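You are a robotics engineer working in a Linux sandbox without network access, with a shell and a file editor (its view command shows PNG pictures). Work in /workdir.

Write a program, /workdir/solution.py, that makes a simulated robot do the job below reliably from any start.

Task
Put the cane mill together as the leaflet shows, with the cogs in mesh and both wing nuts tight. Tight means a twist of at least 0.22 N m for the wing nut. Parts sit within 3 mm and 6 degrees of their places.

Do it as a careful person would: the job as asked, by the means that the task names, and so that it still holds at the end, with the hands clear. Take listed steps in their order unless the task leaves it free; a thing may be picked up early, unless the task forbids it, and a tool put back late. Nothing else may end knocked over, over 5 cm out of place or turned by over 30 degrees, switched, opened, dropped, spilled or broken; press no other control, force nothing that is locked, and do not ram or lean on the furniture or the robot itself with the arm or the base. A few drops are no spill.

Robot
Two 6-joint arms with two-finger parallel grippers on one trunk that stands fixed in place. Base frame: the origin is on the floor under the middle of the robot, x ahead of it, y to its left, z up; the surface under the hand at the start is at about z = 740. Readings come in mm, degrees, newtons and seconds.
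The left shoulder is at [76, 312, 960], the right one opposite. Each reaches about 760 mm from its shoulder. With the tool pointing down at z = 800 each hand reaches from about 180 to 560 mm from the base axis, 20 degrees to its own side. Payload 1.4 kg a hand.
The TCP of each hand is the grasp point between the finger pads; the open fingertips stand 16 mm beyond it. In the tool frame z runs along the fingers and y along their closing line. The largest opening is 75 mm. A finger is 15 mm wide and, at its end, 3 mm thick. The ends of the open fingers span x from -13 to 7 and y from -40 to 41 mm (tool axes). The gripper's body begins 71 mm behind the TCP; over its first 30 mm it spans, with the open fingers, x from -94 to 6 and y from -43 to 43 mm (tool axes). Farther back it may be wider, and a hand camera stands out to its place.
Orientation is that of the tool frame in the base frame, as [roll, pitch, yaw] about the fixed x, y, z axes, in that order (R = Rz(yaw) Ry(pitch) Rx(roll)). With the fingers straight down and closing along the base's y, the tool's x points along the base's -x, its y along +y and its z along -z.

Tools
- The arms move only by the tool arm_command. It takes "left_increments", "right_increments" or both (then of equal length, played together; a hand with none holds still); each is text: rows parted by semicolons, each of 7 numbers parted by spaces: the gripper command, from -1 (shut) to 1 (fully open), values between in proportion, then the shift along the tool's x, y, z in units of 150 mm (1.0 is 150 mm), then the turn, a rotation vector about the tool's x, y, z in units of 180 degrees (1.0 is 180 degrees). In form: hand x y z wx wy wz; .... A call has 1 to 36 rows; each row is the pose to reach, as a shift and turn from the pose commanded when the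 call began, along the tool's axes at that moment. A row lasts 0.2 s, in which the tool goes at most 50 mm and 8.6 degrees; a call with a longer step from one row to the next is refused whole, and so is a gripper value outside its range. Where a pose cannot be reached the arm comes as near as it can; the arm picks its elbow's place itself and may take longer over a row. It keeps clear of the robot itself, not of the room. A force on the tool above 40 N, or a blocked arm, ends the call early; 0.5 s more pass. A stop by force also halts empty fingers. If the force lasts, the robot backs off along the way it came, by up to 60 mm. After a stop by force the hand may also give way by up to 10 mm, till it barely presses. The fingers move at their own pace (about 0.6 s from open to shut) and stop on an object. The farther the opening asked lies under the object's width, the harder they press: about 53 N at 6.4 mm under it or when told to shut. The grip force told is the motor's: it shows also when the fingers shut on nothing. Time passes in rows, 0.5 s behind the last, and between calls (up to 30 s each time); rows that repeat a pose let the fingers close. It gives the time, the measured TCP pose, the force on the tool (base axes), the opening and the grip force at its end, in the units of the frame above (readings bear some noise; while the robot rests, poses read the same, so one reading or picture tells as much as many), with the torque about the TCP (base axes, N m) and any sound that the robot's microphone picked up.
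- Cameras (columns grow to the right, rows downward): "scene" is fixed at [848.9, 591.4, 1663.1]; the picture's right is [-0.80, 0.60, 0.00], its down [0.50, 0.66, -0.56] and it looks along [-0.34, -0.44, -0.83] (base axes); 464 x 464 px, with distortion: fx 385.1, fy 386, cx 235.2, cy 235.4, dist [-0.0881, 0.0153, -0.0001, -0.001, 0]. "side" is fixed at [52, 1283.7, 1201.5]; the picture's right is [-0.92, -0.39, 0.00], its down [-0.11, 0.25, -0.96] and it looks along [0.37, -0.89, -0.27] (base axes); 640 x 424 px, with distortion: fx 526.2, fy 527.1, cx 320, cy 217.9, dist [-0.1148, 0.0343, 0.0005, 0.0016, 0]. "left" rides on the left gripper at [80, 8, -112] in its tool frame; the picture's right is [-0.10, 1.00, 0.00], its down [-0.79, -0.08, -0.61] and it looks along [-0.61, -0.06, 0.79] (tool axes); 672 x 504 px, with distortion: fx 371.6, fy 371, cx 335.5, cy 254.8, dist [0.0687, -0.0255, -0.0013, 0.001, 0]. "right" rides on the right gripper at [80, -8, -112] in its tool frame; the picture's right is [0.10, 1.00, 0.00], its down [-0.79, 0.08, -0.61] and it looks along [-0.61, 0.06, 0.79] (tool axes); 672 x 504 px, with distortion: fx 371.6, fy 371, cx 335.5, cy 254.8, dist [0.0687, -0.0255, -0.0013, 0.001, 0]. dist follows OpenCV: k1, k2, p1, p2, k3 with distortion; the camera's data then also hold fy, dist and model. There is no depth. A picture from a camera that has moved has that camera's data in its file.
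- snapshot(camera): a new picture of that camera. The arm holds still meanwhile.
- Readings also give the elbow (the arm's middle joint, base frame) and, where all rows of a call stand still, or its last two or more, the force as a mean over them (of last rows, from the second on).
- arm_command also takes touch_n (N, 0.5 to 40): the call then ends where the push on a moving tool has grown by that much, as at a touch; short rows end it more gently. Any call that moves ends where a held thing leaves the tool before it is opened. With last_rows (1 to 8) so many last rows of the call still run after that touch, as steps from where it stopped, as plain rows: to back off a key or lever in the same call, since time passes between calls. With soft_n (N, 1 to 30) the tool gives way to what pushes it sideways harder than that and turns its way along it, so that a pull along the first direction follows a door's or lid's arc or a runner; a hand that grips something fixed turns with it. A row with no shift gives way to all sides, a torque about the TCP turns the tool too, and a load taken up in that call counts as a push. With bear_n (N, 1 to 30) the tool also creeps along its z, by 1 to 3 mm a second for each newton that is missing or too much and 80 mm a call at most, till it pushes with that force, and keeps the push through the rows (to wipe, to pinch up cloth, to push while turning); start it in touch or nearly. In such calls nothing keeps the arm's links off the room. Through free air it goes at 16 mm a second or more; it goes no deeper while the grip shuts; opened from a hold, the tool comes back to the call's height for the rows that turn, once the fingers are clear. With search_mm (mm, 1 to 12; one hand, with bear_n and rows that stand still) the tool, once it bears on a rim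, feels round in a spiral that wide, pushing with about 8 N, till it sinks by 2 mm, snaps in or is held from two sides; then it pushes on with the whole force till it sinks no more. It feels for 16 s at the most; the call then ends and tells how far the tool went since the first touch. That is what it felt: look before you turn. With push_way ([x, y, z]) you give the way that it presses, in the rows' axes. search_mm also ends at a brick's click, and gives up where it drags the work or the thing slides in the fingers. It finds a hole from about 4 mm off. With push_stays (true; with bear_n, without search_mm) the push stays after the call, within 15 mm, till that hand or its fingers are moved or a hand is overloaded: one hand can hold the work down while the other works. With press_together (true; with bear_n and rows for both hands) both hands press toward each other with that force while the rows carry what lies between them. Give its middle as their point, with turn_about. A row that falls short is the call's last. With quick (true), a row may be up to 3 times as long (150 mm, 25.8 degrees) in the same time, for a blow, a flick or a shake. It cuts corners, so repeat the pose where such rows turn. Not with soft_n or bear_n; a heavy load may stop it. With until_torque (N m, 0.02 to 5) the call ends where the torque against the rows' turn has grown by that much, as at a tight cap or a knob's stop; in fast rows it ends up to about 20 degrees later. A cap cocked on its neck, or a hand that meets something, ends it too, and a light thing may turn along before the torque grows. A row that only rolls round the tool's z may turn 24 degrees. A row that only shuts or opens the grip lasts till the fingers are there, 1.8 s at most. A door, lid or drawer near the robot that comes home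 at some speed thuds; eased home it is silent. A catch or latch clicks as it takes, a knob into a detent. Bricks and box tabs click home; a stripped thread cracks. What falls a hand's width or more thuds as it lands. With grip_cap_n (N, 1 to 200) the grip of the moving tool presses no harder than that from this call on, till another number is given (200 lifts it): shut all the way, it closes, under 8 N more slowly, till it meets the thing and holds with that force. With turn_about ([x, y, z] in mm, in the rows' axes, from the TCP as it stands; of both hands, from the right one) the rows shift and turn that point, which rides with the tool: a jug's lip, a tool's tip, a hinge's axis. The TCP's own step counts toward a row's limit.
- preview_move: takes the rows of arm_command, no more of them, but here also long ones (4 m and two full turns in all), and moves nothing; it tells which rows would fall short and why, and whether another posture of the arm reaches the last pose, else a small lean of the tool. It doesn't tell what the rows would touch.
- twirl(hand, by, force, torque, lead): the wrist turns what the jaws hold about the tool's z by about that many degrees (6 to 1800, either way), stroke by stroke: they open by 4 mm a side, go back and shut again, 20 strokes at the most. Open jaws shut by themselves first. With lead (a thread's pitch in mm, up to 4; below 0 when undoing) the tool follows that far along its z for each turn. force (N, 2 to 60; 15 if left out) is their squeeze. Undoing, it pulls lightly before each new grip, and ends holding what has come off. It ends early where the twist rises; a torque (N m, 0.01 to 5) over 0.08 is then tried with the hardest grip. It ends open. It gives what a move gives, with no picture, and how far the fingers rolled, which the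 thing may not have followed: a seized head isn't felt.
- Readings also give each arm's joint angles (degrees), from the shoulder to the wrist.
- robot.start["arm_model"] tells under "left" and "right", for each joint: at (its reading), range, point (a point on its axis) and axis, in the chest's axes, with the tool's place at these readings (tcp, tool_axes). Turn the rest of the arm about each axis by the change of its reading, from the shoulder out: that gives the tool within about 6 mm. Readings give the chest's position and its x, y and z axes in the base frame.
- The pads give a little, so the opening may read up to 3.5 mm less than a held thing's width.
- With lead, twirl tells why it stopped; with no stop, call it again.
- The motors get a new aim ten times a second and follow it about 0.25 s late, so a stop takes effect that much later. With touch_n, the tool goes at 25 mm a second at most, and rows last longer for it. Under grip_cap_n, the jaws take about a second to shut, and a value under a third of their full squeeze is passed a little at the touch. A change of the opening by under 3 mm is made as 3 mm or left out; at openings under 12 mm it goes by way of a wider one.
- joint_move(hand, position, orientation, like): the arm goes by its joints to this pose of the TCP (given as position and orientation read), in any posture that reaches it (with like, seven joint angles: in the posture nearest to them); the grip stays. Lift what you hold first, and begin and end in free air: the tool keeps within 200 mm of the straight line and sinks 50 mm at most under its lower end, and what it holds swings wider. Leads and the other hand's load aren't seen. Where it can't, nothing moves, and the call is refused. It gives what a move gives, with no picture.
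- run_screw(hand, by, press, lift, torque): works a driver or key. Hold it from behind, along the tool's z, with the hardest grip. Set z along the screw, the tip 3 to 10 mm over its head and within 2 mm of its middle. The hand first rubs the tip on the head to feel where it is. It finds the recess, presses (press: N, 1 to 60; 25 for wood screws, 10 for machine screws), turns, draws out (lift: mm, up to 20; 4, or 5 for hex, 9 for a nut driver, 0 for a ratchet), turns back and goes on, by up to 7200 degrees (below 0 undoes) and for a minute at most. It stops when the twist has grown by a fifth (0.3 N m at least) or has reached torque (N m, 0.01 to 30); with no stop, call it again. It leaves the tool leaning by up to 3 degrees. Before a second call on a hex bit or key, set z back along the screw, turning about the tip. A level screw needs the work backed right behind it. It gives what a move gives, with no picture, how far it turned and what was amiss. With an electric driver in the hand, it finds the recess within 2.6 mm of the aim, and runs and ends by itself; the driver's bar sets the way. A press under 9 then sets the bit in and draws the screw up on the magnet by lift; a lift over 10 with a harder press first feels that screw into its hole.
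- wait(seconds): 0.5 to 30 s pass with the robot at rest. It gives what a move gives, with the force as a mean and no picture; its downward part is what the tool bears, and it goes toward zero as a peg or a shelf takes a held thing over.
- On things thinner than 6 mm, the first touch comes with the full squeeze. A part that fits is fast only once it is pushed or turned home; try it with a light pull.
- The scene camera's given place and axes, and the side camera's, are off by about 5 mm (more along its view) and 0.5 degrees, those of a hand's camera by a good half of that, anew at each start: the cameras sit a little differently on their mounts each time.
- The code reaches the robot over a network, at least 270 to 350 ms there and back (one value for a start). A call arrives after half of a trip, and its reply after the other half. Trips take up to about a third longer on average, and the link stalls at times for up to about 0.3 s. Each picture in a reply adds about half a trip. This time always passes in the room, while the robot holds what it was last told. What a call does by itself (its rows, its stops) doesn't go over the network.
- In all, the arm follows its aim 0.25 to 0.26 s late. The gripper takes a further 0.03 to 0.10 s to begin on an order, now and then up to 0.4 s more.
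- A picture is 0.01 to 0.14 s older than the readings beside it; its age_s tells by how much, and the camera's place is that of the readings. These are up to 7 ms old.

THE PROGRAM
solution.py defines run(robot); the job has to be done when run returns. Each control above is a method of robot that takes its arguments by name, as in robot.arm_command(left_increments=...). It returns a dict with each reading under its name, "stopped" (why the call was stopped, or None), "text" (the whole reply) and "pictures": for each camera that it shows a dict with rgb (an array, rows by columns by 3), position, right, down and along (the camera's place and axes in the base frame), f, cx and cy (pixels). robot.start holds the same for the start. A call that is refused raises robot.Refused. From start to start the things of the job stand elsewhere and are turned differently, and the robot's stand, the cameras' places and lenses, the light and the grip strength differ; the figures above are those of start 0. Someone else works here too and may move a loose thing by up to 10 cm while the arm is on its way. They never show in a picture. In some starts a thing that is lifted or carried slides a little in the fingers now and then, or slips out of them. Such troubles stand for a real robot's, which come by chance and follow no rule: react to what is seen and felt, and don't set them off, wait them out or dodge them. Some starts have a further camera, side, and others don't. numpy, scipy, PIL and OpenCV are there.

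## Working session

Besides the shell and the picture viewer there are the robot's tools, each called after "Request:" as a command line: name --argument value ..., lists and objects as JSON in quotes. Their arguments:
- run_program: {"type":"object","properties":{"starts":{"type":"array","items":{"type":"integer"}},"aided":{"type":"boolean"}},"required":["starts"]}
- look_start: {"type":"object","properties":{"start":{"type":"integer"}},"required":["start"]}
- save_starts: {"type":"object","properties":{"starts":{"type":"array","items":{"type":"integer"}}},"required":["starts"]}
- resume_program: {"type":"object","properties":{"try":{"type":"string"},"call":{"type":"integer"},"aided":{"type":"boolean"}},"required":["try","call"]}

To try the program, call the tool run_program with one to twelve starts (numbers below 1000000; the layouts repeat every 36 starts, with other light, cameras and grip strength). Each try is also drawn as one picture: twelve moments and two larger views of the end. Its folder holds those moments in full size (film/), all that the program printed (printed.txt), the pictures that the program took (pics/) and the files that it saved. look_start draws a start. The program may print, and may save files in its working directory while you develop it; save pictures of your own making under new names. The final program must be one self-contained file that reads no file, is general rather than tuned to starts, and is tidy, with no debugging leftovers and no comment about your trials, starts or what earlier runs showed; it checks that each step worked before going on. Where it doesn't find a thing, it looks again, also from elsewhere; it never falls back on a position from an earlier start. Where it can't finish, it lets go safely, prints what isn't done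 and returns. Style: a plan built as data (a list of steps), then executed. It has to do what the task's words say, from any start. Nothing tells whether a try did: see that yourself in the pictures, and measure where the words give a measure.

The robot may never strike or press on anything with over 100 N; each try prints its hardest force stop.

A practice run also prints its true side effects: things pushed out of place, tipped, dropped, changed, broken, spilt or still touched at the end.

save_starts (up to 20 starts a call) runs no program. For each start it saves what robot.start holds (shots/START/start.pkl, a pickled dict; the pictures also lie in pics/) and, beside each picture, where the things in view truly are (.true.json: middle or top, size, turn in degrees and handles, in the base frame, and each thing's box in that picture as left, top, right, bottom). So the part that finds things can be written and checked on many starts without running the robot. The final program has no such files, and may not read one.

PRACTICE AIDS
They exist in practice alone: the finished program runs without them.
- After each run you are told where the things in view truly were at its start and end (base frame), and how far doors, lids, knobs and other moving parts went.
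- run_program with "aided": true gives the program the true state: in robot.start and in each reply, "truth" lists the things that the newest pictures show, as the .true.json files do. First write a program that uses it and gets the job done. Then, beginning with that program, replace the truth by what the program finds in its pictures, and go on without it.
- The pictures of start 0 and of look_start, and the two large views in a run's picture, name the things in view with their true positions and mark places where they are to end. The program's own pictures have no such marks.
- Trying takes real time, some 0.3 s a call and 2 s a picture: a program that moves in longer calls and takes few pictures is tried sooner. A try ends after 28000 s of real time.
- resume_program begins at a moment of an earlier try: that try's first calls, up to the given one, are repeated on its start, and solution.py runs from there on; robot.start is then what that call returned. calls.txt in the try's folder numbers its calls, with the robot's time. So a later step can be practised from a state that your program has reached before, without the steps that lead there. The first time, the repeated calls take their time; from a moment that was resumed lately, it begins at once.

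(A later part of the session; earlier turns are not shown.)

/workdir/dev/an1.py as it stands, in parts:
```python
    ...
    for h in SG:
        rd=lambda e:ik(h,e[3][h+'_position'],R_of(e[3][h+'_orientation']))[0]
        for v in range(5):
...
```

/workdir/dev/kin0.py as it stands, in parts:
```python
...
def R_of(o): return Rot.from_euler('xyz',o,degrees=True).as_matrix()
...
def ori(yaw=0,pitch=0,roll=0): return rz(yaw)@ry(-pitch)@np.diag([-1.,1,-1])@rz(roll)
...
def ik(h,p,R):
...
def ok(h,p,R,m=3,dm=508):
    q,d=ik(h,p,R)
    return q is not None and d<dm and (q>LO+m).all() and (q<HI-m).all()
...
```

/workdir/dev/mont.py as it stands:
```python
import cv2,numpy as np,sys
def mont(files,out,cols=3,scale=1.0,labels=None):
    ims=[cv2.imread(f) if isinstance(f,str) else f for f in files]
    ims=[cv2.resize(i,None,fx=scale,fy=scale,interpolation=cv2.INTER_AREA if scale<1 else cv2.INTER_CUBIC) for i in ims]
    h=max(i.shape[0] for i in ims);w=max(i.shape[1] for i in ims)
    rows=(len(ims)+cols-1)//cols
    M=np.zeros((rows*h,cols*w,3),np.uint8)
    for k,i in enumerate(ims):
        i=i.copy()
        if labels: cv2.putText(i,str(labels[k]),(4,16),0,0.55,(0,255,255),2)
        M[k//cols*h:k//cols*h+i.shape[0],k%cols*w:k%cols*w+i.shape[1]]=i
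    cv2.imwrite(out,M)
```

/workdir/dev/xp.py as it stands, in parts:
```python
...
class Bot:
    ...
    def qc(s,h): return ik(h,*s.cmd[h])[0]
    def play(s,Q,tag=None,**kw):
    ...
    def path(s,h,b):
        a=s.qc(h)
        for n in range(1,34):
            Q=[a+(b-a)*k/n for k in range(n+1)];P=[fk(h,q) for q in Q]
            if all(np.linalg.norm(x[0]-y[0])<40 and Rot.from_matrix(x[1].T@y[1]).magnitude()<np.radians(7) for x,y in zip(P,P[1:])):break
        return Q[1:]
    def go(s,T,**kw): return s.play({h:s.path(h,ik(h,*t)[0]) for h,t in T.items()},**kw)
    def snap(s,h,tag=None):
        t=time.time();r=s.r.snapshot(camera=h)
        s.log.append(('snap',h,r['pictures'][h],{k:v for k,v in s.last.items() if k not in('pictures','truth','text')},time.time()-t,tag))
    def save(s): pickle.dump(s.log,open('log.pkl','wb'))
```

View /workdir/dev/m1.png

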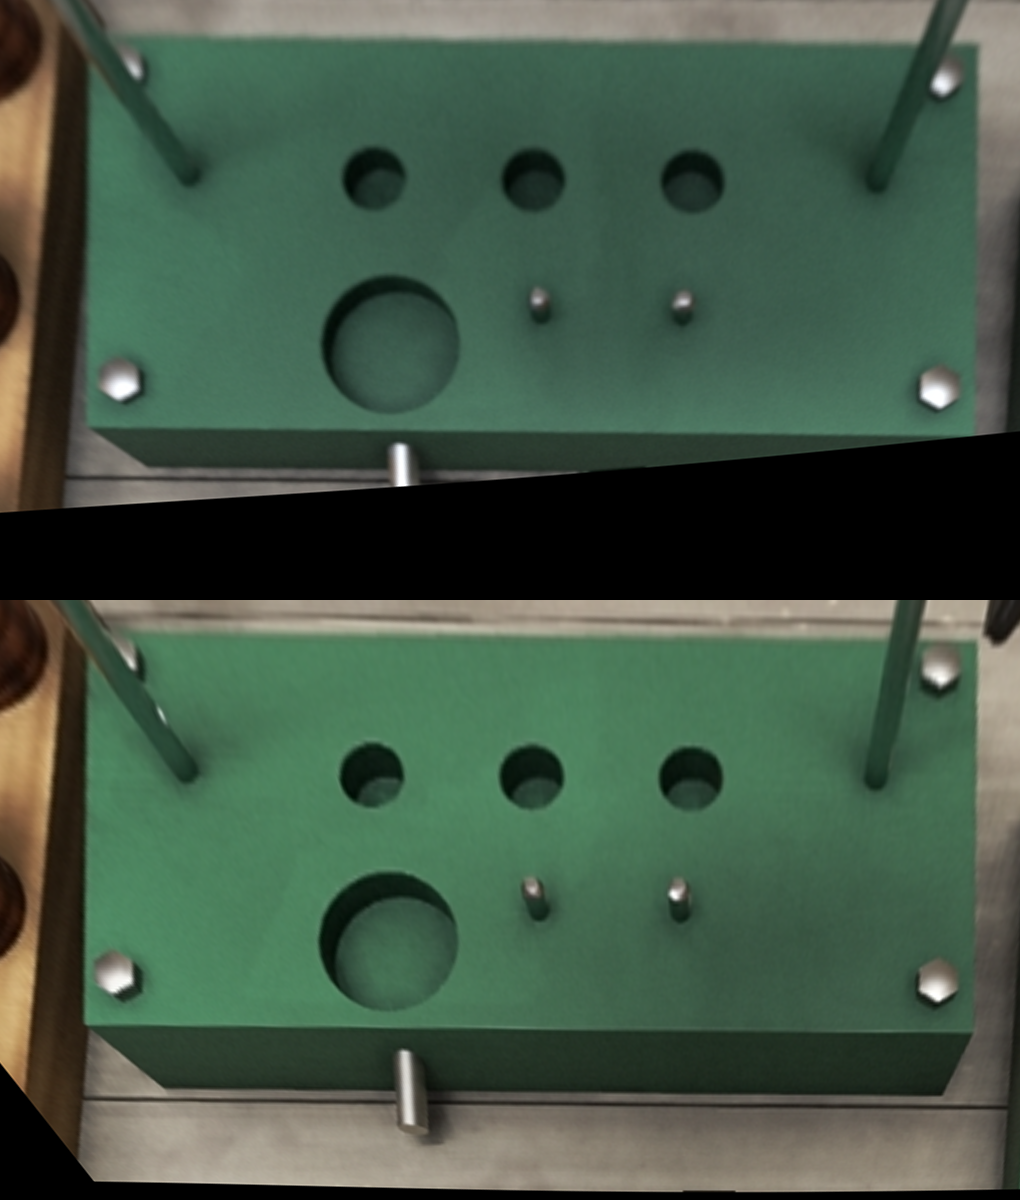

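```bash
mkdir -p /workdir/src; cd /workdir/src; cat > a_head.py <<'E'
"""Assembles the cane mill with two arms, guided by the hand cameras.

Every part has a small solid model. Fitting the models' edges to pictures gives the places of
the parts and, against the fixed bed, the errors of the arms. Lengths are mm, angles degrees.
"""
import itertools

import cv2
import numpy as np
from scipy.spatial import ConvexHull
from scipy.spatial.transform import Rotation

cv2.setNumThreads(1)

# ---------------------------------------------------------------------------------- geometry

UP = np.array([0.0, 0.0, 1.0])


def vec(*values):
    return np.array(values, float)


def norm(v):
    return float(np.linalg.norm(v))


def wrap(angle, period=360.0):
    return (angle + period / 2) % period - period / 2


def rot_x(angle):
    c, s = np.cos(np.radians(angle)), np.sin(np.radians(angle))
    return np.array([[1.0, 0, 0], [0, c, -s], [0, s, c]])


def rot_y(angle):
    c, s = np.cos(np.radians(angle)), np.sin(np.radians(angle))
    return np.array([[c, 0, s], [0, 1.0, 0], [-s, 0, c]])


def rot_z(angle):
    c, s = np.cos(np.radians(angle)), np.sin(np.radians(angle))
    return np.array([[c, -s, 0], [s, c, 0], [0, 0, 1.0]])


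def turn(rotation_vector):
    return cv2.Rodrigues(np.radians(np.asarray(rotation_vector, float)))[0]


def turn_of(matrix):
    return Rotation.from_matrix(matrix).as_rotvec(degrees=True)


class Pose:
    """A place p and axes R; pose @ other chains two poses, pose(points) carries points."""

    def __init__(self, p=(0, 0, 0), R=np.eye(3)):
        self.p, self.R = np.array(p, float), np.array(R, float)

    def __matmul__(self, other):
        return Pose(self.p + self.R @ other.p, self.R @ other.R)

    def __call__(self, points):
        return np.asarray(points, float) @ self.R.T + self.p

    def inv(self):
        return Pose(-self.R.T @ self.p, self.R.T)

    def shifted(self, shift):
        return Pose(self.p + shift, self.R)

    def nudged(self, step):
        """Shifted by step[:3] and turned about its own place by step[3:], in the outer axes."""
        return Pose(self.p + step[:3], turn(step[3:]) @ self.R)

    def minus(self, other):
        """The step that nudges other into this pose."""
        return np.r_[self.p - other.p, turn_of(self.R @ other.R.T)]

    def turned_about(self, point, matrix):
        return Pose(point + matrix @ (self.p - point), matrix @ self.R)

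    @property
    def yaw(self):
        return float(np.degrees(np.arctan2(self.R[1, 0], self.R[0, 0])))

    @property
    def tilt(self):
        return float(np.degrees(np.arccos(np.clip(self.R[2, 2], -1, 1))))


def upright(x, y, z, yaw=0.0):
    return Pose((x, y, z), rot_z(yaw))


E
cat > b_solids.py <<'E'
# ------------------------------------------------------------------------------ solid models

def spread(count):
    return (np.arange(count) + 0.5) / count


class Block:
    """A convex solid with flat faces. Edges that lie lower than floor are not looked for."""

    def __init__(self, corners, weight=1.0, floor=-np.inf, step=3.0):
        self.corners = np.array(corners, float)
        planes = ConvexHull(self.corners).equations
        self.planes = planes[np.unique(np.round(planes, 4) + 0.0, axis=0, return_index=True)[1]]
        on = np.abs(self.corners @ self.planes[:, :3].T + self.planes[:, 3]) < 1e-3
        points, tangents, faces = [np.zeros((0, 3))], [np.zeros((0, 3))], [np.zeros((0, 2), int)]
        for i, j in itertools.combinations(range(len(self.corners)), 2):
            shared = np.flatnonzero(on[i] & on[j])
            a, b = self.corners[i], self.corners[j]
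            if weight and len(shared) >= 2 and max(a[2], b[2]) > floor:
                count = max(1, int(norm(b - a) / step + 0.37))
                points.append(a + np.outer(spread(count), b - a))
                tangents.append(np.tile((b - a) / norm(b - a), (count, 1)))
                faces.append(np.tile(shared[:2], (count, 1)))
        self.points, self.tangents = np.vstack(points), np.vstack(tangents)
        self.faces, self.weight = np.vstack(faces), weight

    def edges(self, eye):
        facing = self.planes[:, :3] @ eye + self.planes[:, 3] > 0
        fronts = facing[self.faces].sum(1)
        return self.points, self.tangents, self.weight * np.choose(fronts, [0.0, 1.0, 0.6])


class Rim:
    """A level circle that shows as an edge and hides nothing, such as the mouth of a hole."""
    planes = corners = None

    def __init__(self, radius, z, at=(0, 0), weight=1.0, step=2.0, faces_up=True):
        angles = 2 * np.pi * spread(int(np.clip(2 * np.pi * radius / step + 0.37, 10, 60)))
        self.outward = np.c_[np.cos(angles), np.sin(angles), 0 * angles]
        self.points = self.outward * radius + (*at, z)
        self.tangents = np.cross(UP, self.outward)
        self.weight, self.sense = weight, 1 if faces_up else -1

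    def edges(self, eye):
        seen = self.sense * (eye[2] - self.points[0, 2]) > 0
        return self.points, self.tangents, np.full(len(self.points), self.weight * seen)


class Round:
    """An upright cylinder or cone; weights are those of its lower rim, outline and upper rim."""

    def __init__(self, radius, low, high, at=(0, 0), top_radius=None, weights=(0, 1, 1), step=2.5):
        self.radii = vec(radius, top_radius or radius)
        self.low, self.high, self.at, self.weights = low, high, vec(*at, 0), weights
        self.rims = [Rim(r, z, at, step=step) for r, z in zip(self.radii, (low, high))]
        self.slope = (self.radii[0] - self.radii[1]) / (high - low)
        self.levels = spread(max(1, int((high - low) / step + 0.37)))
        angles = 2 * np.pi * spread(12)
        ring = np.c_[np.cos(angles), np.sin(angles), 0 * angles]
        self.corners = np.vstack([self.at + ring * r + z * UP for r, z in zip(self.radii, (low, high))])
        normals = (ring + self.slope * UP) / np.hypot(1, self.slope)
        offsets = -np.einsum("ij,ij->i", normals, self.at + ring * radius * 0.966 + low * UP)
        self.planes = np.vstack([np.c_[normals, offsets], [0, 0, 1, -high], [0, 0, -1, low]])

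    def edges(self, eye):
        found = []
        for rim, weight, sense in zip(self.rims, self.weights[::2], (-1, 1)):
            sight = eye - rim.points
            wall = np.einsum("ij,ij->i", rim.outward + self.slope * UP, sight) > 0
            fronts = wall.astype(int) + (sense * sight[:, 2] > 0)
            found.append((rim.points, rim.tangents, weight * np.choose(fronts, [0.0, 1.0, 0.6])))
        sight = eye - self.at - self.low * UP
        cosine = (self.radii[0] - self.slope * sight[2]) / max(norm(sight[:2]), 1e-6)
        for sense in (-1, 1):
            angle = np.arctan2(sight[1], sight[0]) + sense * np.arccos(np.clip(cosine, -1, 1))
            out = vec(np.cos(angle), np.sin(angle), 0)
            a = self.at + out * self.radii[0] + self.low * UP
            b = self.at + out * self.radii[1] + self.high * UP
            count = len(self.levels)
            found.append((a + np.outer(self.levels, b - a), np.tile((b - a) / norm(b - a), (count, 1)),
                          np.full(count, self.weights[1] * (abs(cosine) < 1))))
        return [np.concatenate(column) for column in zip(*found)]


def box(xs, ys, zs, **options):
    return Block(list(itertools.product(xs, ys, zs)), **options)


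class Model:
    """The shapes that make up one thing, in its own frame."""

    def __init__(self, *shapes):
        self.shapes = shapes
        self.solids = [shape for shape in shapes if shape.planes is not None]
        self.corners = np.vstack([solid.corners for solid in self.solids])
        most = max(len(solid.planes) for solid in self.solids)
        self.planes = np.array([np.resize(solid.planes, (most, 4)) for solid in self.solids])
        self.middle = (self.corners.min(0) + self.corners.max(0)) / 2
        self.radius = np.linalg.norm(self.corners - self.middle, axis=1).max()

    def edges(self, eye):
        """Points, tangents and weights of the edges that face an eye."""
        return [np.concatenate(column) for column in zip(*(s.edges(eye) for s in self.shapes))]

    def hides(self, eye, points, grown=-0.25):
        """Which points lie in or behind this thing, seen from the eye."""
        rays = points - eye
        share = np.clip(rays @ (self.middle - eye) / np.einsum("ij,ij->i", rays, rays), 0, 1)
        hidden = np.linalg.norm(eye + rays * share[:, None] - self.middle, axis=1) < self.radius + 3
        if hidden.any():
            outside = (self.planes[..., :3] @ eye + self.planes[..., 3] - grown)[..., None]
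            rate = self.planes[..., :3] @ rays[hidden].T
            cross = -outside / np.where(np.abs(rate) < 1e-9, 1e-9, rate)
            enter = np.where(rate <= -1e-9, cross, 0).max(1)
            leave = np.where(rate > -1e-9, cross, 1).min(1)
            hidden[hidden] = (np.maximum(enter, 0) < np.minimum(leave, 1)).any(0)
        return hidden

    def gaps(self, points):
        """How far each point lies outside this thing (a little less near its corners)."""
        return (self.planes[..., :3] @ points.T + self.planes[..., 3:]).max(1).min(0)


E
cat > d_vision.py <<'E'
# ---------------------------------------------------------------------------------- pictures

def sample(image, uv):
    """The image's values at the places uv (any shape that ends in 2)."""
    flat = np.asarray(uv, np.float32).reshape(-1, 2)
    width = 1024
    grid = np.resize(flat, (len(flat) // width + 1, width, 2))
    values = cv2.remap(image, grid, None, cv2.INTER_LINEAR, borderMode=cv2.BORDER_REPLICATE)
    return values.reshape(-1, *image.shape[2:])[:len(flat)].reshape(uv.shape[:-1] + image.shape[2:])


class View:
    """A picture, its lens and the pose of its camera (x right, y down, z along)."""

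    def __init__(self, picture):
        self.rgb = np.asarray(picture["rgb"])
        self.focal = vec(picture["f"], picture.get("fy", picture["f"]))
        self.centre = vec(picture["cx"], picture["cy"])
        self.dist = np.array(picture.get("dist", np.zeros(5)), float)
        u, _, v = np.linalg.svd(np.array([picture["right"], picture["down"], picture["along"]], float).T)
        self.pose = self.given = Pose(picture["position"], u @ v)
        self.size = vec(*self.rgb.shape[1::-1])
        self.tone = cv2.GaussianBlur(np.sqrt(self.rgb.astype(np.float32) + 6) * 12, (0, 0), 0.6)
        self.screens = []

    def project(self, points):
        """Pixels and depths of points."""
        local = (points - self.pose.p) @ self.pose.R
        depth = local[..., 2]
        x, y = np.moveaxis(np.clip(local[..., :2] / np.maximum(depth, 1)[..., None], -1.3, 1.3), -1, 0)
        k1, k2, p1, p2, k3 = self.dist
        r2 = x * x + y * y
        gain = 1 + r2 * (k1 + r2 * (k2 + r2 * k3))
        uv = np.stack([x * gain + 2 * p1 * x * y + p2 * (r2 + 2 * x * x),
                       y * gain + p1 * (r2 + 2 * y * y) + 2 * p2 * x * y], -1)
        return uv * self.focal + self.centre, depth

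    def rays(self, uv):
        """Unit directions through pixels."""
        lens = np.array([[self.focal[0], 0, self.centre[0]], [0, self.focal[1], self.centre[1]], [0, 0, 1]])
        flat = cv2.undistortPoints(np.asarray(uv, float).reshape(-1, 1, 2), lens, self.dist)[:, 0]
        rays = np.c_[flat, np.ones(len(flat))] @ self.pose.R.T
        return rays / np.linalg.norm(rays, axis=1, keepdims=True)

    def on_level(self, uv, z):
        rays = self.rays(uv)
        return self.pose.p + rays * ((z - self.pose.p[2]) / np.minimum(rays[:, 2], -1e-3))[:, None]

    def frames(self, points, margin=4):
        uv, depth = self.project(points)
        return (depth > 20) & (uv > margin).all(-1) & (uv < self.size - 1 - margin).all(-1)

    def shows(self, points, things=()):
        """Which points are in the picture and hidden neither by the things nor by a hand."""
        seen = self.frames(points)
        covers = [(thing.model, thing.pose, -0.25) for thing in things]
        for model, pose, grown in covers + [(m, self.pose @ p, g) for m, p, g in self.screens]:
            if seen.any():
                back = pose.inv()
                seen[seen] = ~model.hides(back(self.pose.p), back(points[seen]), grown)
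        return seen

    def across(self, points, tangents):
        """Pixels of edge points, the edges' normals in the picture and the foreshortening."""
        uv, depth = self.project(points)
        along = self.project(points + 0.1 * tangents)[0] - uv
        length = np.maximum(np.linalg.norm(along, axis=-1, keepdims=True), 1e-9)
        return uv, along[..., ::-1] / length * (1, -1), length[..., 0] * depth * 10 / self.focal[0]

    def edge_profiles(self, uv, normals, reach):
        """The strength of an edge at each half pixel within reach of the places uv."""
        offsets = np.arange(-reach - 1, reach + 1.01, 0.5)
        sideways = normals[:, ::-1] * (1, -1)
        grid = (uv[:, None, None] + offsets[:, None, None] * normals[:, None, None]
                + vec(-2, -1, 0, 1, 2)[:, None] * sideways[:, None, None])
        lines = sample(self.tone, grid).mean(2)
        slope = (lines[:, 4:] - lines[:, :-4]) * 0.25 + (lines[:, 3:-1] - lines[:, 1:-3]) * 0.5
        colour = slope - slope.mean(2, keepdims=True)
        return offsets[2:-2], np.sqrt((slope ** 2).mean(2) + 4 * (colour ** 2).mean(2))


class Thing:
    """A part or fixture: its kind, its model and where it is believed to be."""

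    def __init__(self, kind, pose, model=None):
        self.kind, self.pose, self.model = kind, pose, model or MODELS[kind]
        self.fitted = False


def visible_edges(view, thing, scene):
    """The thing's edge points that the view shows, with tangents and weights, in its own frame."""
    points, tangents, weights = thing.model.edges(thing.pose.inv()(view.pose.p))
    keep = weights > 0
    others = [other for other in scene if other is not thing]
    keep[keep] = view.shows(thing.pose(points[keep]), [thing] + others)
    return points[keep], tangents[keep], weights[keep]


def saturate(strength):
    return strength ** 2 / (strength ** 2 + 4.0 ** 2)


def match_edges(view, points, tangents, reach):
    """For model edge points, the likeliest picture edge: normals, offsets and confidences."""
    uv, normals, length = view.across(points, tangents)
    offsets, strength = view.edge_profiles(uv, normals, np.ceil(reach * 2 + 1))
    before, here, after = strength[:, :-2], strength[:, 1:-1], strength[:, 2:]
    peak = (here >= before) & (here > after)
    places = offsets[1:-1] + 0.25 * np.clip((before - after) / np.minimum(before - 2 * here + after, -1e-6), -1, 1)
    merit = peak * saturate(here) * here ** 0.25 * np.exp(-0.5 * (places / reach) ** 2)
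    best = np.arange(len(uv)), merit.argmax(1)
    return uv, normals, places[best], peak[best] * saturate(here[best]) * np.minimum(1, 1.5 * length)


def edge_slopes(view, points, normals):
    """How many pixels each edge point moves across its edge per mm along the base's axes."""
    uv = view.project(points)[0]
    return np.stack([np.einsum("ij,ij->i", view.project(points + 0.05 * axis)[0] - uv, normals)
                     for axis in np.eye(3)], 1) / 0.05


def step_slopes(slopes, points, pivot):
    """The same for a step (shift, turn) of a pose at the pivot."""
    return np.c_[slopes, np.cross(points - pivot, slopes) * np.pi / 180]


E
cat > /workdir/dev/lib.py <<'E'
"""loads the source pieces as one namespace"""
import glob,sys,os
os.environ.setdefault('OPENBLAS_NUM_THREADS','1')
for _f in sorted(glob.glob('/workdir/src/[a-y]_*.py')): exec(compile(open(_f).read(),_f,'exec'),globals())
sys.path.insert(0,'/workdir/dev')
import pickle
from mont import mont
np.set_printoptions(suppress=True,linewidth=200,precision=2)
def overlay(view,things,scene=None,s=2,crop=None,cols=None,pad=25,size=None):
    allp=[]
    for t in things:
        p,tn,w=visible_edges(view,t,scene or things)
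        allp.append(view.project(t.pose(p))[0])
    if crop=='auto':
        a=np.vstack(allp) if sum(map(len,allp)) else np.array([[300,200.]]);c=(a.min(0)+a.max(0))/2;r=(a.max(0)-a.min(0)).max()/2+pad;crop=(c[0]-r,c[1]-r,c[0]+r,c[1]+r)
    x0,y0,x1,y1=crop or (0,0,*view.size)
    if size: s=size/(x1-x0)
    M=np.array([[s,0,-x0*s],[0,s,-y0*s]],float)
    im=cv2.warpAffine(np.ascontiguousarray(view.rgb[:,:,::-1]),M,(int(round((x1-x0)*s)),int(round((y1-y0)*s))),flags=cv2.INTER_CUBIC)
    for k,uv in enumerate(allp):
        for u in uv: cv2.circle(im,tuple(int(v) for v in (u-[x0,y0])*s*16),16,(cols or [(255,0,255),(255,255,0),(0,255,255)])[k%len(cols or 'abc')],-1,cv2.LINE_AA,4)
    return im
def dimfit(views,build,D,free,cams=None,reaches=(4,3,2,1.5,1,1,.8,.8),prior=3.0,camsig=(1,.2),verbose=True,poses=None):
    """build(D)->list of things (or build(D,i) per view); fits D[free] and camera poses"""
    P0=[v.pose for v in views];D0=dict(D);n=len(free);nc=len(views) if cams else 0
    for reach in reaches:
        T=build(D);Td=[build({**D,k:D[k]+1e-3}) for k in free]
        H=np.zeros((n+6*nc,)*2);g=np.zeros(n+6*nc);res=[]
        for i,v in enumerate(views):
            Ti=T[i] if isinstance(T[0],list) else T;Tdi=[x[i] if isinstance(T[0],list) else x for x in Td]
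            for j,t in enumerate(Ti):
                if getattr(t,'passive',False):continue
                p,tn,w=t.model.edges(t.pose.inv()(v.pose.p));k=w>0;P=t.pose(p);k[k]=v.shows(P[k],Ti)
                if k.sum()<3:continue
                uv,nn,off,conf=match_edges(v,P[k],tn[k]@t.pose.R.T,reach);sl=edge_slopes(v,P[k],nn)
                J=np.zeros((k.sum(),n+6*nc))
                for a,x in enumerate(Tdi):
                    p2=x[j].pose(x[j].model.edges(x[j].pose.inv()(v.pose.p))[0])
                    if len(p2)==len(P):
                        d=(p2[k]-P[k])/1e-3
                        if len(d) and abs(d).max()<20:J[:,a]=(d*sl).sum(1)
                if cams:J[:,n+6*i:n+6*i+6]=-step_slopes(sl,P[k],v.pose.p)
                W=w[k]*conf/(1+(off/(0.5*reach))**2)**2/0.5**2
                H+=J.T@(J*W[:,None]);g+=J.T@(W*off);res.append(off[conf>.5])
        pw=np.r_[np.full(n,prior**-2.),np.tile([camsig[0]**-2.]*3+[camsig[1]**-2.]*3,nc)]
        e=np.r_[[D[k]-D0[k] for k in free],np.ravel([v.pose.minus(p) for v,p in zip(views,P0)][:nc])]
        H+=np.diag(pw);d=np.linalg.solve(H,g-pw*e)
        for a,k in enumerate(free):D[k]+=d[a]
        for i in range(nc):views[i].pose=views[i].pose.nudged(d[n+6*i:n+6*i+6])
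    sd=np.sqrt(np.diag(np.linalg.inv(H)))
    if verbose:print('med|res|',np.median(abs(np.concatenate(res))).round(3),' '.join(f'{k}={D[k]:.2f}({s:.2f})' for k,s in zip(free,sd)))
    return D
E
cd ../dev; cat > fitbed.py <<'E'
from lib import *
V=[]
for p,c,r in pickle.load(open('views5.pkl','rb')):
    v=View(p);v.pose=Pose(c,r);V.append(v)
def bed(D):
    S=[box((-D['xl'],D['xr']),(-D['yn'],D['yf']),(-D['h'],0),floor=-1,step=5)]
    S+=[Rim(D['hr'],0,(x*D['hs'],0)) for x in (-1,0,1)]+[Rim(D['sr'],0,(D['sx'],D['sy']),step=3)]
    for s in (-1,1):
        S+=[Round(D['rr'],20,D['rh'],(s*D['rx'],0),weights=(0,1,1),step=4)]
        S+=[Round(D['pr'],2,D['ph'],(D['px']+s*D['ps'],D['py']),weights=(0,1,1),step=2)]
    return Model(*S)
def beam(D): return Model(box((-D['bl'],D['bl']),(-D['bw'],D['bw']),(0,D['bh']),floor=1,step=5),*[Rim(D['bhr'],D['bh'],(x*D['hs'],0)) for x in (-1,0,1)],*[Rim(D['brr'],D['bh'],(x*D['brx'],0)) for x in (-1,1)])
D=dict(x=519.5,y=42.5,z=774,yaw=-90.5,xl=145,xr=145,yn=82.4,yf=45.5,h=34,hr=10.3,hs=52,sr=22.6,sx=-47,sy=-53.5,rr=4,rh=115,rx=112,pr=3,ph=12,px=25.5,ps=23,py=-44,bx=402,by=-138,byaw=-2,bl=130,bw=22,bh=18,bhr=10.3,brr=4.6,brx=112)
def build(D): return [Thing('bed',upright(D['x'],D['y'],D['z'],D['yaw']),bed(D)),Thing('beam',upright(D['bx'],D['by'],740,D['byaw']),beam(D))]
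if __name__=='__main__':
    U=V[:16]+V[26:42]
    dimfit(U,build,D,['x','y','z','yaw','bx','by','byaw'],reaches=(8,6,4,3,2),prior=10)
    dimfit(U,build,D,[k for k in D if k not in('h',)],cams=True,camsig=(.4,.06),reaches=(3,2,2,1.5,1,1,.8,.8))
    pickle.dump((D,[v.pose for v in V]),open('bed.pkl','wb'))
    mont([overlay(V[i],build(D),crop=(0,0,672,300),s=2.6) for i in (9,27)],'m1.png',1)
E
time python3 fitbed.py
```

```text
med|res| 0.556 x=516.49(0.01) y=41.59(0.01) z=774.69(0.02) yaw=-90.49(0.01) bx=405.03(0.05) by=-135.76(0.06) byaw=-2.47(0.06)
med|res| 0.129 x=516.93(0.14) y=41.95(0.08) z=773.77(0.19) yaw=-90.60(0.01) xl=146.27(0.10) xr=145.85(0.09) yn=82.53(0.05) yf=46.28(0.04) hr=10.18(0.01) hs=52.31(0.04) sr=22.68(0.02) sx=-46.23(0.04) sy=-54.47(0.04) rr=3.86(0.01) rh=114.03(0.09) rx=112.79(0.07) pr=1.96(0.03) ph=9.16(0.09) px=25.96(0.04) ps=23.13(0.03) py=-44.14(0.06) bx=404.95(0.15) by=-135.25(0.19) byaw=-3.65(0.05) bl=130.80(0.15) bw=21.92(0.08) bh=17.59(0.25) bhr=9.69(0.07) brr=9.34(0.06) brx=110.87(0.26)
real	0m9.166s
user	0m8.771s
sys	0m0.316s
```

View /workdir/dev/m1.png

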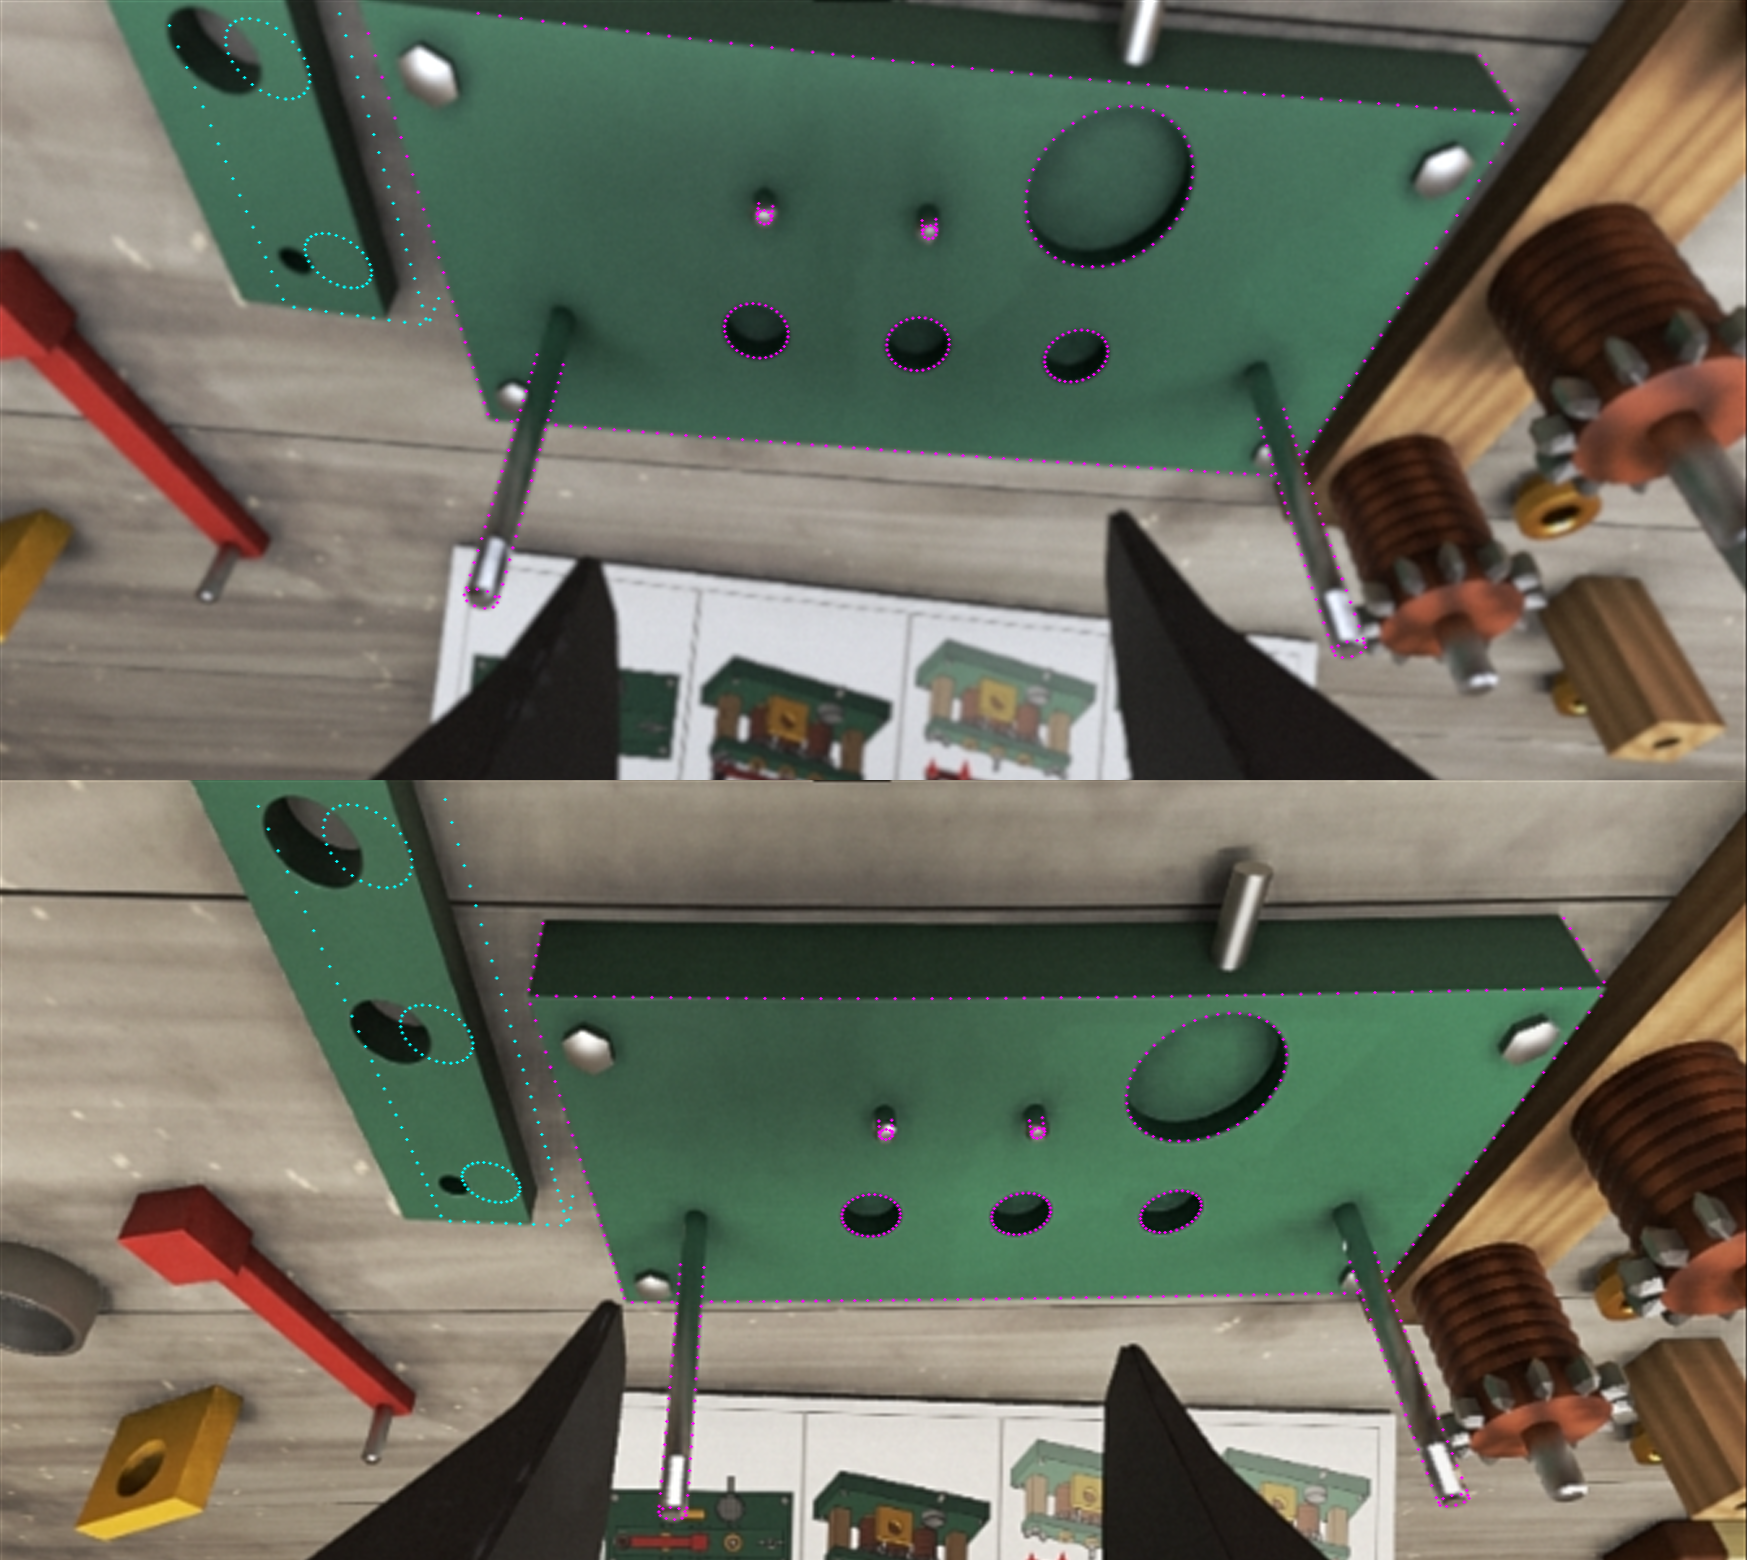

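```bash
cd /workdir/dev; cat > t1.py <<'E'
from lib import *
from kin0 import R_of
ims=[]
for s in range(10):
    d=pickle.load(open(f'../shots/{s}/start.pkl','rb'));o=[]
    for h in('left','right'):
        v=View(d['pictures'][h]);m=Pose(d[h+'_position'],R_of(d[h+'_orientation'])).inv()@v.pose
        if s==0: globals()['m'+h]=m
        o.append(f"{m.p} {turn_of(m.R@globals()['m'+h].R.T)} {v.focal} {v.centre} {v.dist[:2]*100}")
        if h=='left' and s<8:ims.append(v.rgb[170:250,190:470,::-1])
    print(s,*o)
mont(ims,'m1.png',2,2.5)
E
python3 t1.py
cd ..; cat > solution.py <<'E'
import sys;sys.path.insert(0,'/workdir/dev')
from xp import *
def run(robot):
    B=Bot(robot)
    def hold(h,g):
        B.g[h]=g;B.play({h:[B.qc(h)]*4});print(g,B.last[h+'_width'],B.last[h+'_finger_force'])
    B.go({'left':([560,120,1000],ori(0,65)),'right':([500,-130,1010],ori(80,60))})
    B.snap('right','a')
    for g in (0.5,0,-0.5,-1,1):
        hold('left',g);B.snap('left',g)
        if g==-1:B.snap('right','b')
    for R in (ori(0,65,90),ori(0,65,-90),ori(-45,75,0),ori(-45,75,90)):
        print(ok('left',[560,120,1000],R))
        B.go({'left':([560,120,1000],R)});B.snap('right','c')
    B.go({'left':([420,400,900],ori(0,20)),'right':([400,-300,900],ori(0,10))})
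    B.g['left']=-1;B.g['right']=-1
    for T in ({'left':([345,400,790],ori(0,20)),'right':([330,-240,790],ori(0,0))},{'left':([570,540,790],ori(25,45)),'right':([560,-470,790],ori(-15,35))}):
        B.go({h:(np.array(p)+[0,0,110],R) for h,(p,R) in T.items()});B.go(T)
        for dz in (25,35,45,55,65,75,85,95,80,65,50,35,0):
            B.play({h:[ik(h,np.array(p)-[0,0,dz],R)[0]]*3 for h,(p,R) in T.items()},tag=('press',dz))
            if B.last['stopped']:break
        B.go({h:(np.array(p)+[0,0,110],R) for h,(p,R) in T.items()})
    B.save()
E
```

```text
0 [  80.94    7.8  -111.21] [0. 0. 0.] [371.6 371. ] [335.5 254.8] [ 6.87 -2.55] [  79.72   -8.71 -110.9 ] [0. 0. 0.] [371.6 371. ] [335.5 254.8] [ 6.87 -2.55]
1 [  80.36    8.65 -111.  ] [ 0.1   0.01 -0.02] [371.6 371. ] [335.5 254.8] [ 6.87 -2.55] [  80.45   -8.63 -111.13] [ 0.02  0.05 -0.  ] [371.6 371. ] [335.5 254.8] [ 6.87 -2.55]
2 [  79.3     8.43 -111.37] [-0.05 -0.03  0.02] [371.6 371. ] [335.5 254.8] [ 6.87 -2.55] [  80.93   -7.77 -111.24] [-0.01 -0.    0.05] [371.6 371. ] [335.5 254.8] [ 6.87 -2.55]
3 [  80.71    7.16 -110.88] [-0.08 -0.01  0.11] [371.6 371. ] [335.5 254.8] [ 6.87 -2.55] [  79.09   -8.06 -111.08] [-0.06 -0.   -0.01] [371.6 371. ] [335.5 254.8] [ 6.87 -2.55]
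4 [  80.44    7.14 -111.25] [-0.05 -0.08 -0.01] [371.6 371. ] [335.5 254.8] [ 6.87 -2.55] [  79.19   -7.57 -111.26] [-0.04 -0.1   0.01] [371.6 371. ] [335.5 254.8] [ 6.87 -2.55]
5 [  80.46    6.72 -111.13] [-0.06 -0.01 -0.02] [371.6 371. ] [335.5 254.8] [ 6.87 -2.55] [  78.81   -7.49 -110.8 ] [ 0.03  0.04 -0.04] [371.6 371. ] [335.5 254.8] [ 6.87 -2.55]
6 [  79.09    8.33 -111.1 ] [-0.12 -0.12  0.02] [371.6 371. ] [335.5 254.8] [ 6.87 -2.55] [  80.85   -7.18 -110.95] [-0.04 -0.02  0.03] [371.6 371. ] [335.5 254.8] [ 6.87 -2.55]
7 [  80.72    9.06 -110.69] [0.02 0.01 0.05] [371.6 371. ] [335.5 254.8] [ 6.87 -2.55] [  80.36   -8.86 -111.11] [0.   0.12 0.01] [371.6 371. ] [335.5 254.8] [ 6.87 -2.55]
8 [  79.01    7.7  -111.5 ] [-0.02  0.1  -0.  ] [371.6 371. ] [335.5 254.8] [ 6.87 -2.55] [  80.77   -6.43 -111.  ] [-0.04  0.07  0.02] [371.6 371. ] [335.5 254.8] [ 6.87 -2.55]
9 [  80.63    8.47 -111.28] [ 0.01  0.04 -0.01] [371.6 371. ] [335.5 254.8] [ 6.87 -2.55] [  79.93   -8.89 -111.17] [0.03 0.04 0.02] [371.6 371. ] [335.5 254.8] [ 6.87 -2.55]
```

View /workdir/dev/m1.png

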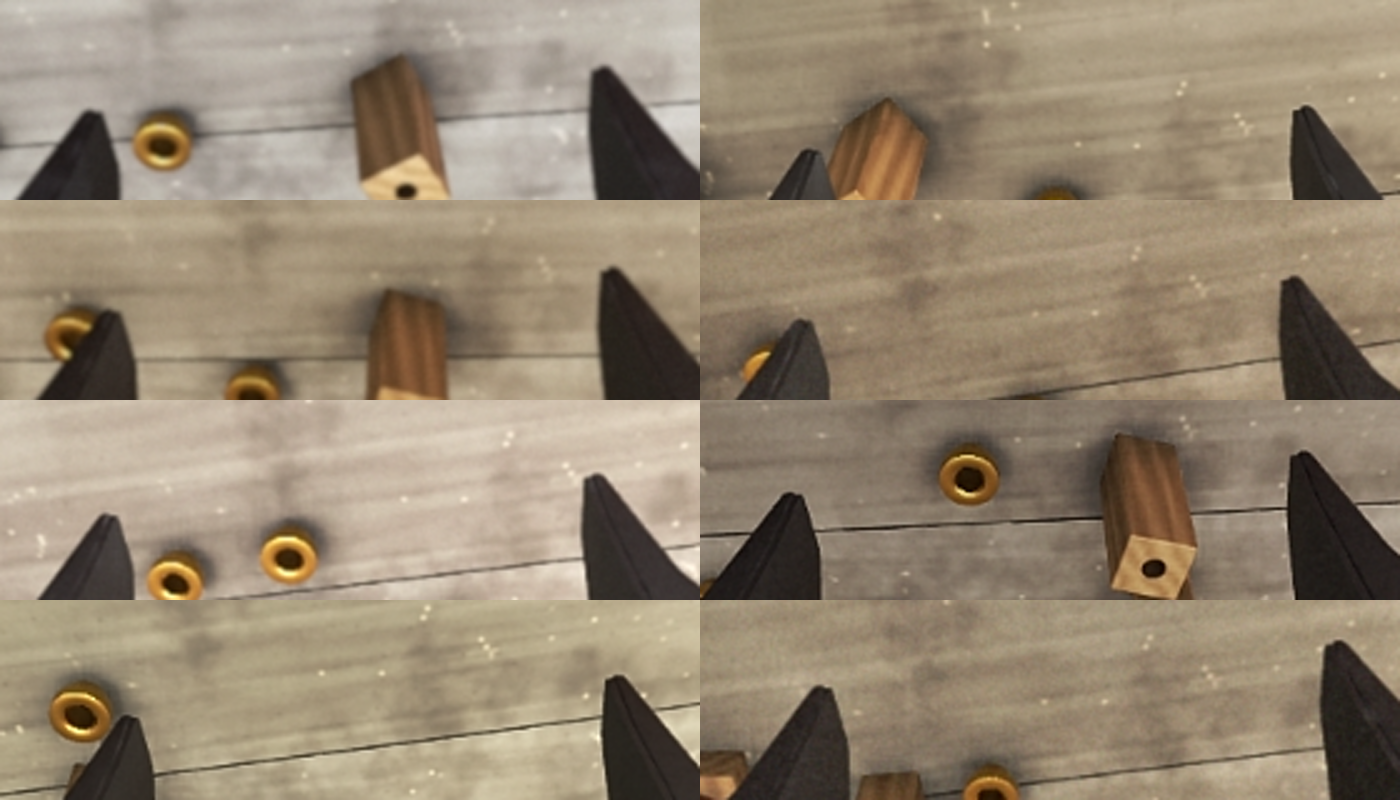

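Request:
run_program --starts '[0]'

```text
start 0: the program ran to its end; ended at 81 s after 47 calls; force stops 1, the hardest at 46 N; side effects: none; picture: runs/008_start0/film.png
truly, at the start (base frame, mm): brass bush middle [424.0, 310.0, 749.0], turned -95.0 degrees; brass bush middle [503.0, 356.0, 749.0], turned -66.0 degrees; brass bush middle [593.0, 312.0, 749.0], turned -102.0 degrees; brass bush middle [428.0, 407.0, 749.0], turned -54.0 degrees; brass bush middle [561.0, 418.0, 749.0], turned -53.0 degrees; brass bush middle [724.0, 419.0, 749.0], turned -62.0 degrees; long drive roller middle [486.0, 237.0, 819.0], turned -94.0 degrees; side roller middle [398.0, 244.0, 803.0], turned -94.0 degrees; side roller middle [574.0, 230.0, 803.0], turned -94.0 degrees; mill post middle [412.0, 520.0, 781.0], turned -62.0 degrees; mill post middle [661.0, 380.0, 781.0], turned -91.0 degrees; green top beam middle [410.0, -150.0, 749.0], turned -3.0 degrees; cane guide middle [688.0, -344.0, 771.0], turned -65.0 degrees; juice strainer middle [591.0, -345.0, 752.0], turned -106.0 degrees; red crank middle [611.0, -252.0, 761.0], turned 12.0 degrees; crank grip middle [464.0, -395.0, 763.0], turned -118.0 degrees
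truly, at the end (base frame, mm): brass bush middle [424.0, 310.0, 749.0], turned -95.0 degrees; brass bush middle [503.0, 356.0, 749.0], turned -66.0 degrees; brass bush middle [593.0, 312.0, 749.0], turned -102.0 degrees; brass bush middle [428.0, 407.0, 749.0], turned -54.0 degrees; brass bush middle [561.0, 418.0, 749.0], turned -53.0 degrees; brass bush middle [724.0, 419.0, 749.0], turned -62.0 degrees; long drive roller middle [486.0, 237.0, 819.0], turned -94.0 degrees; side roller middle [398.0, 244.0, 803.0], turned -94.0 degrees; side roller middle [574.0, 230.0, 803.0], turned -94.0 degrees; mill post middle [412.0, 520.0, 781.0], turned -62.0 degrees; mill post middle [661.0, 380.0, 781.0], turned -91.0 degrees; green top beam middle [410.0, -150.0, 749.0], turned -3.0 degrees; cane guide middle [688.0, -344.0, 771.0], turned -65.0 degrees; juice strainer middle [591.0, -345.0, 752.0], turned -106.0 degrees; red crank middle [611.0, -252.0, 761.0], turned 12.0 degrees; crank grip middle [464.0, -395.0, 763.0], turned -118.0 degrees
0.5 55.9 0.1
0 38.1 0.1
-0.5 18.9 0.1
-1 0.0 40.6
1 75.1 0.1
True
True
True
True
stopped stopped in row 3 (left hand): the force on the tool passed its limit at 46 N (the readings are from after the stop); the commanded pose is now the measured one
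```

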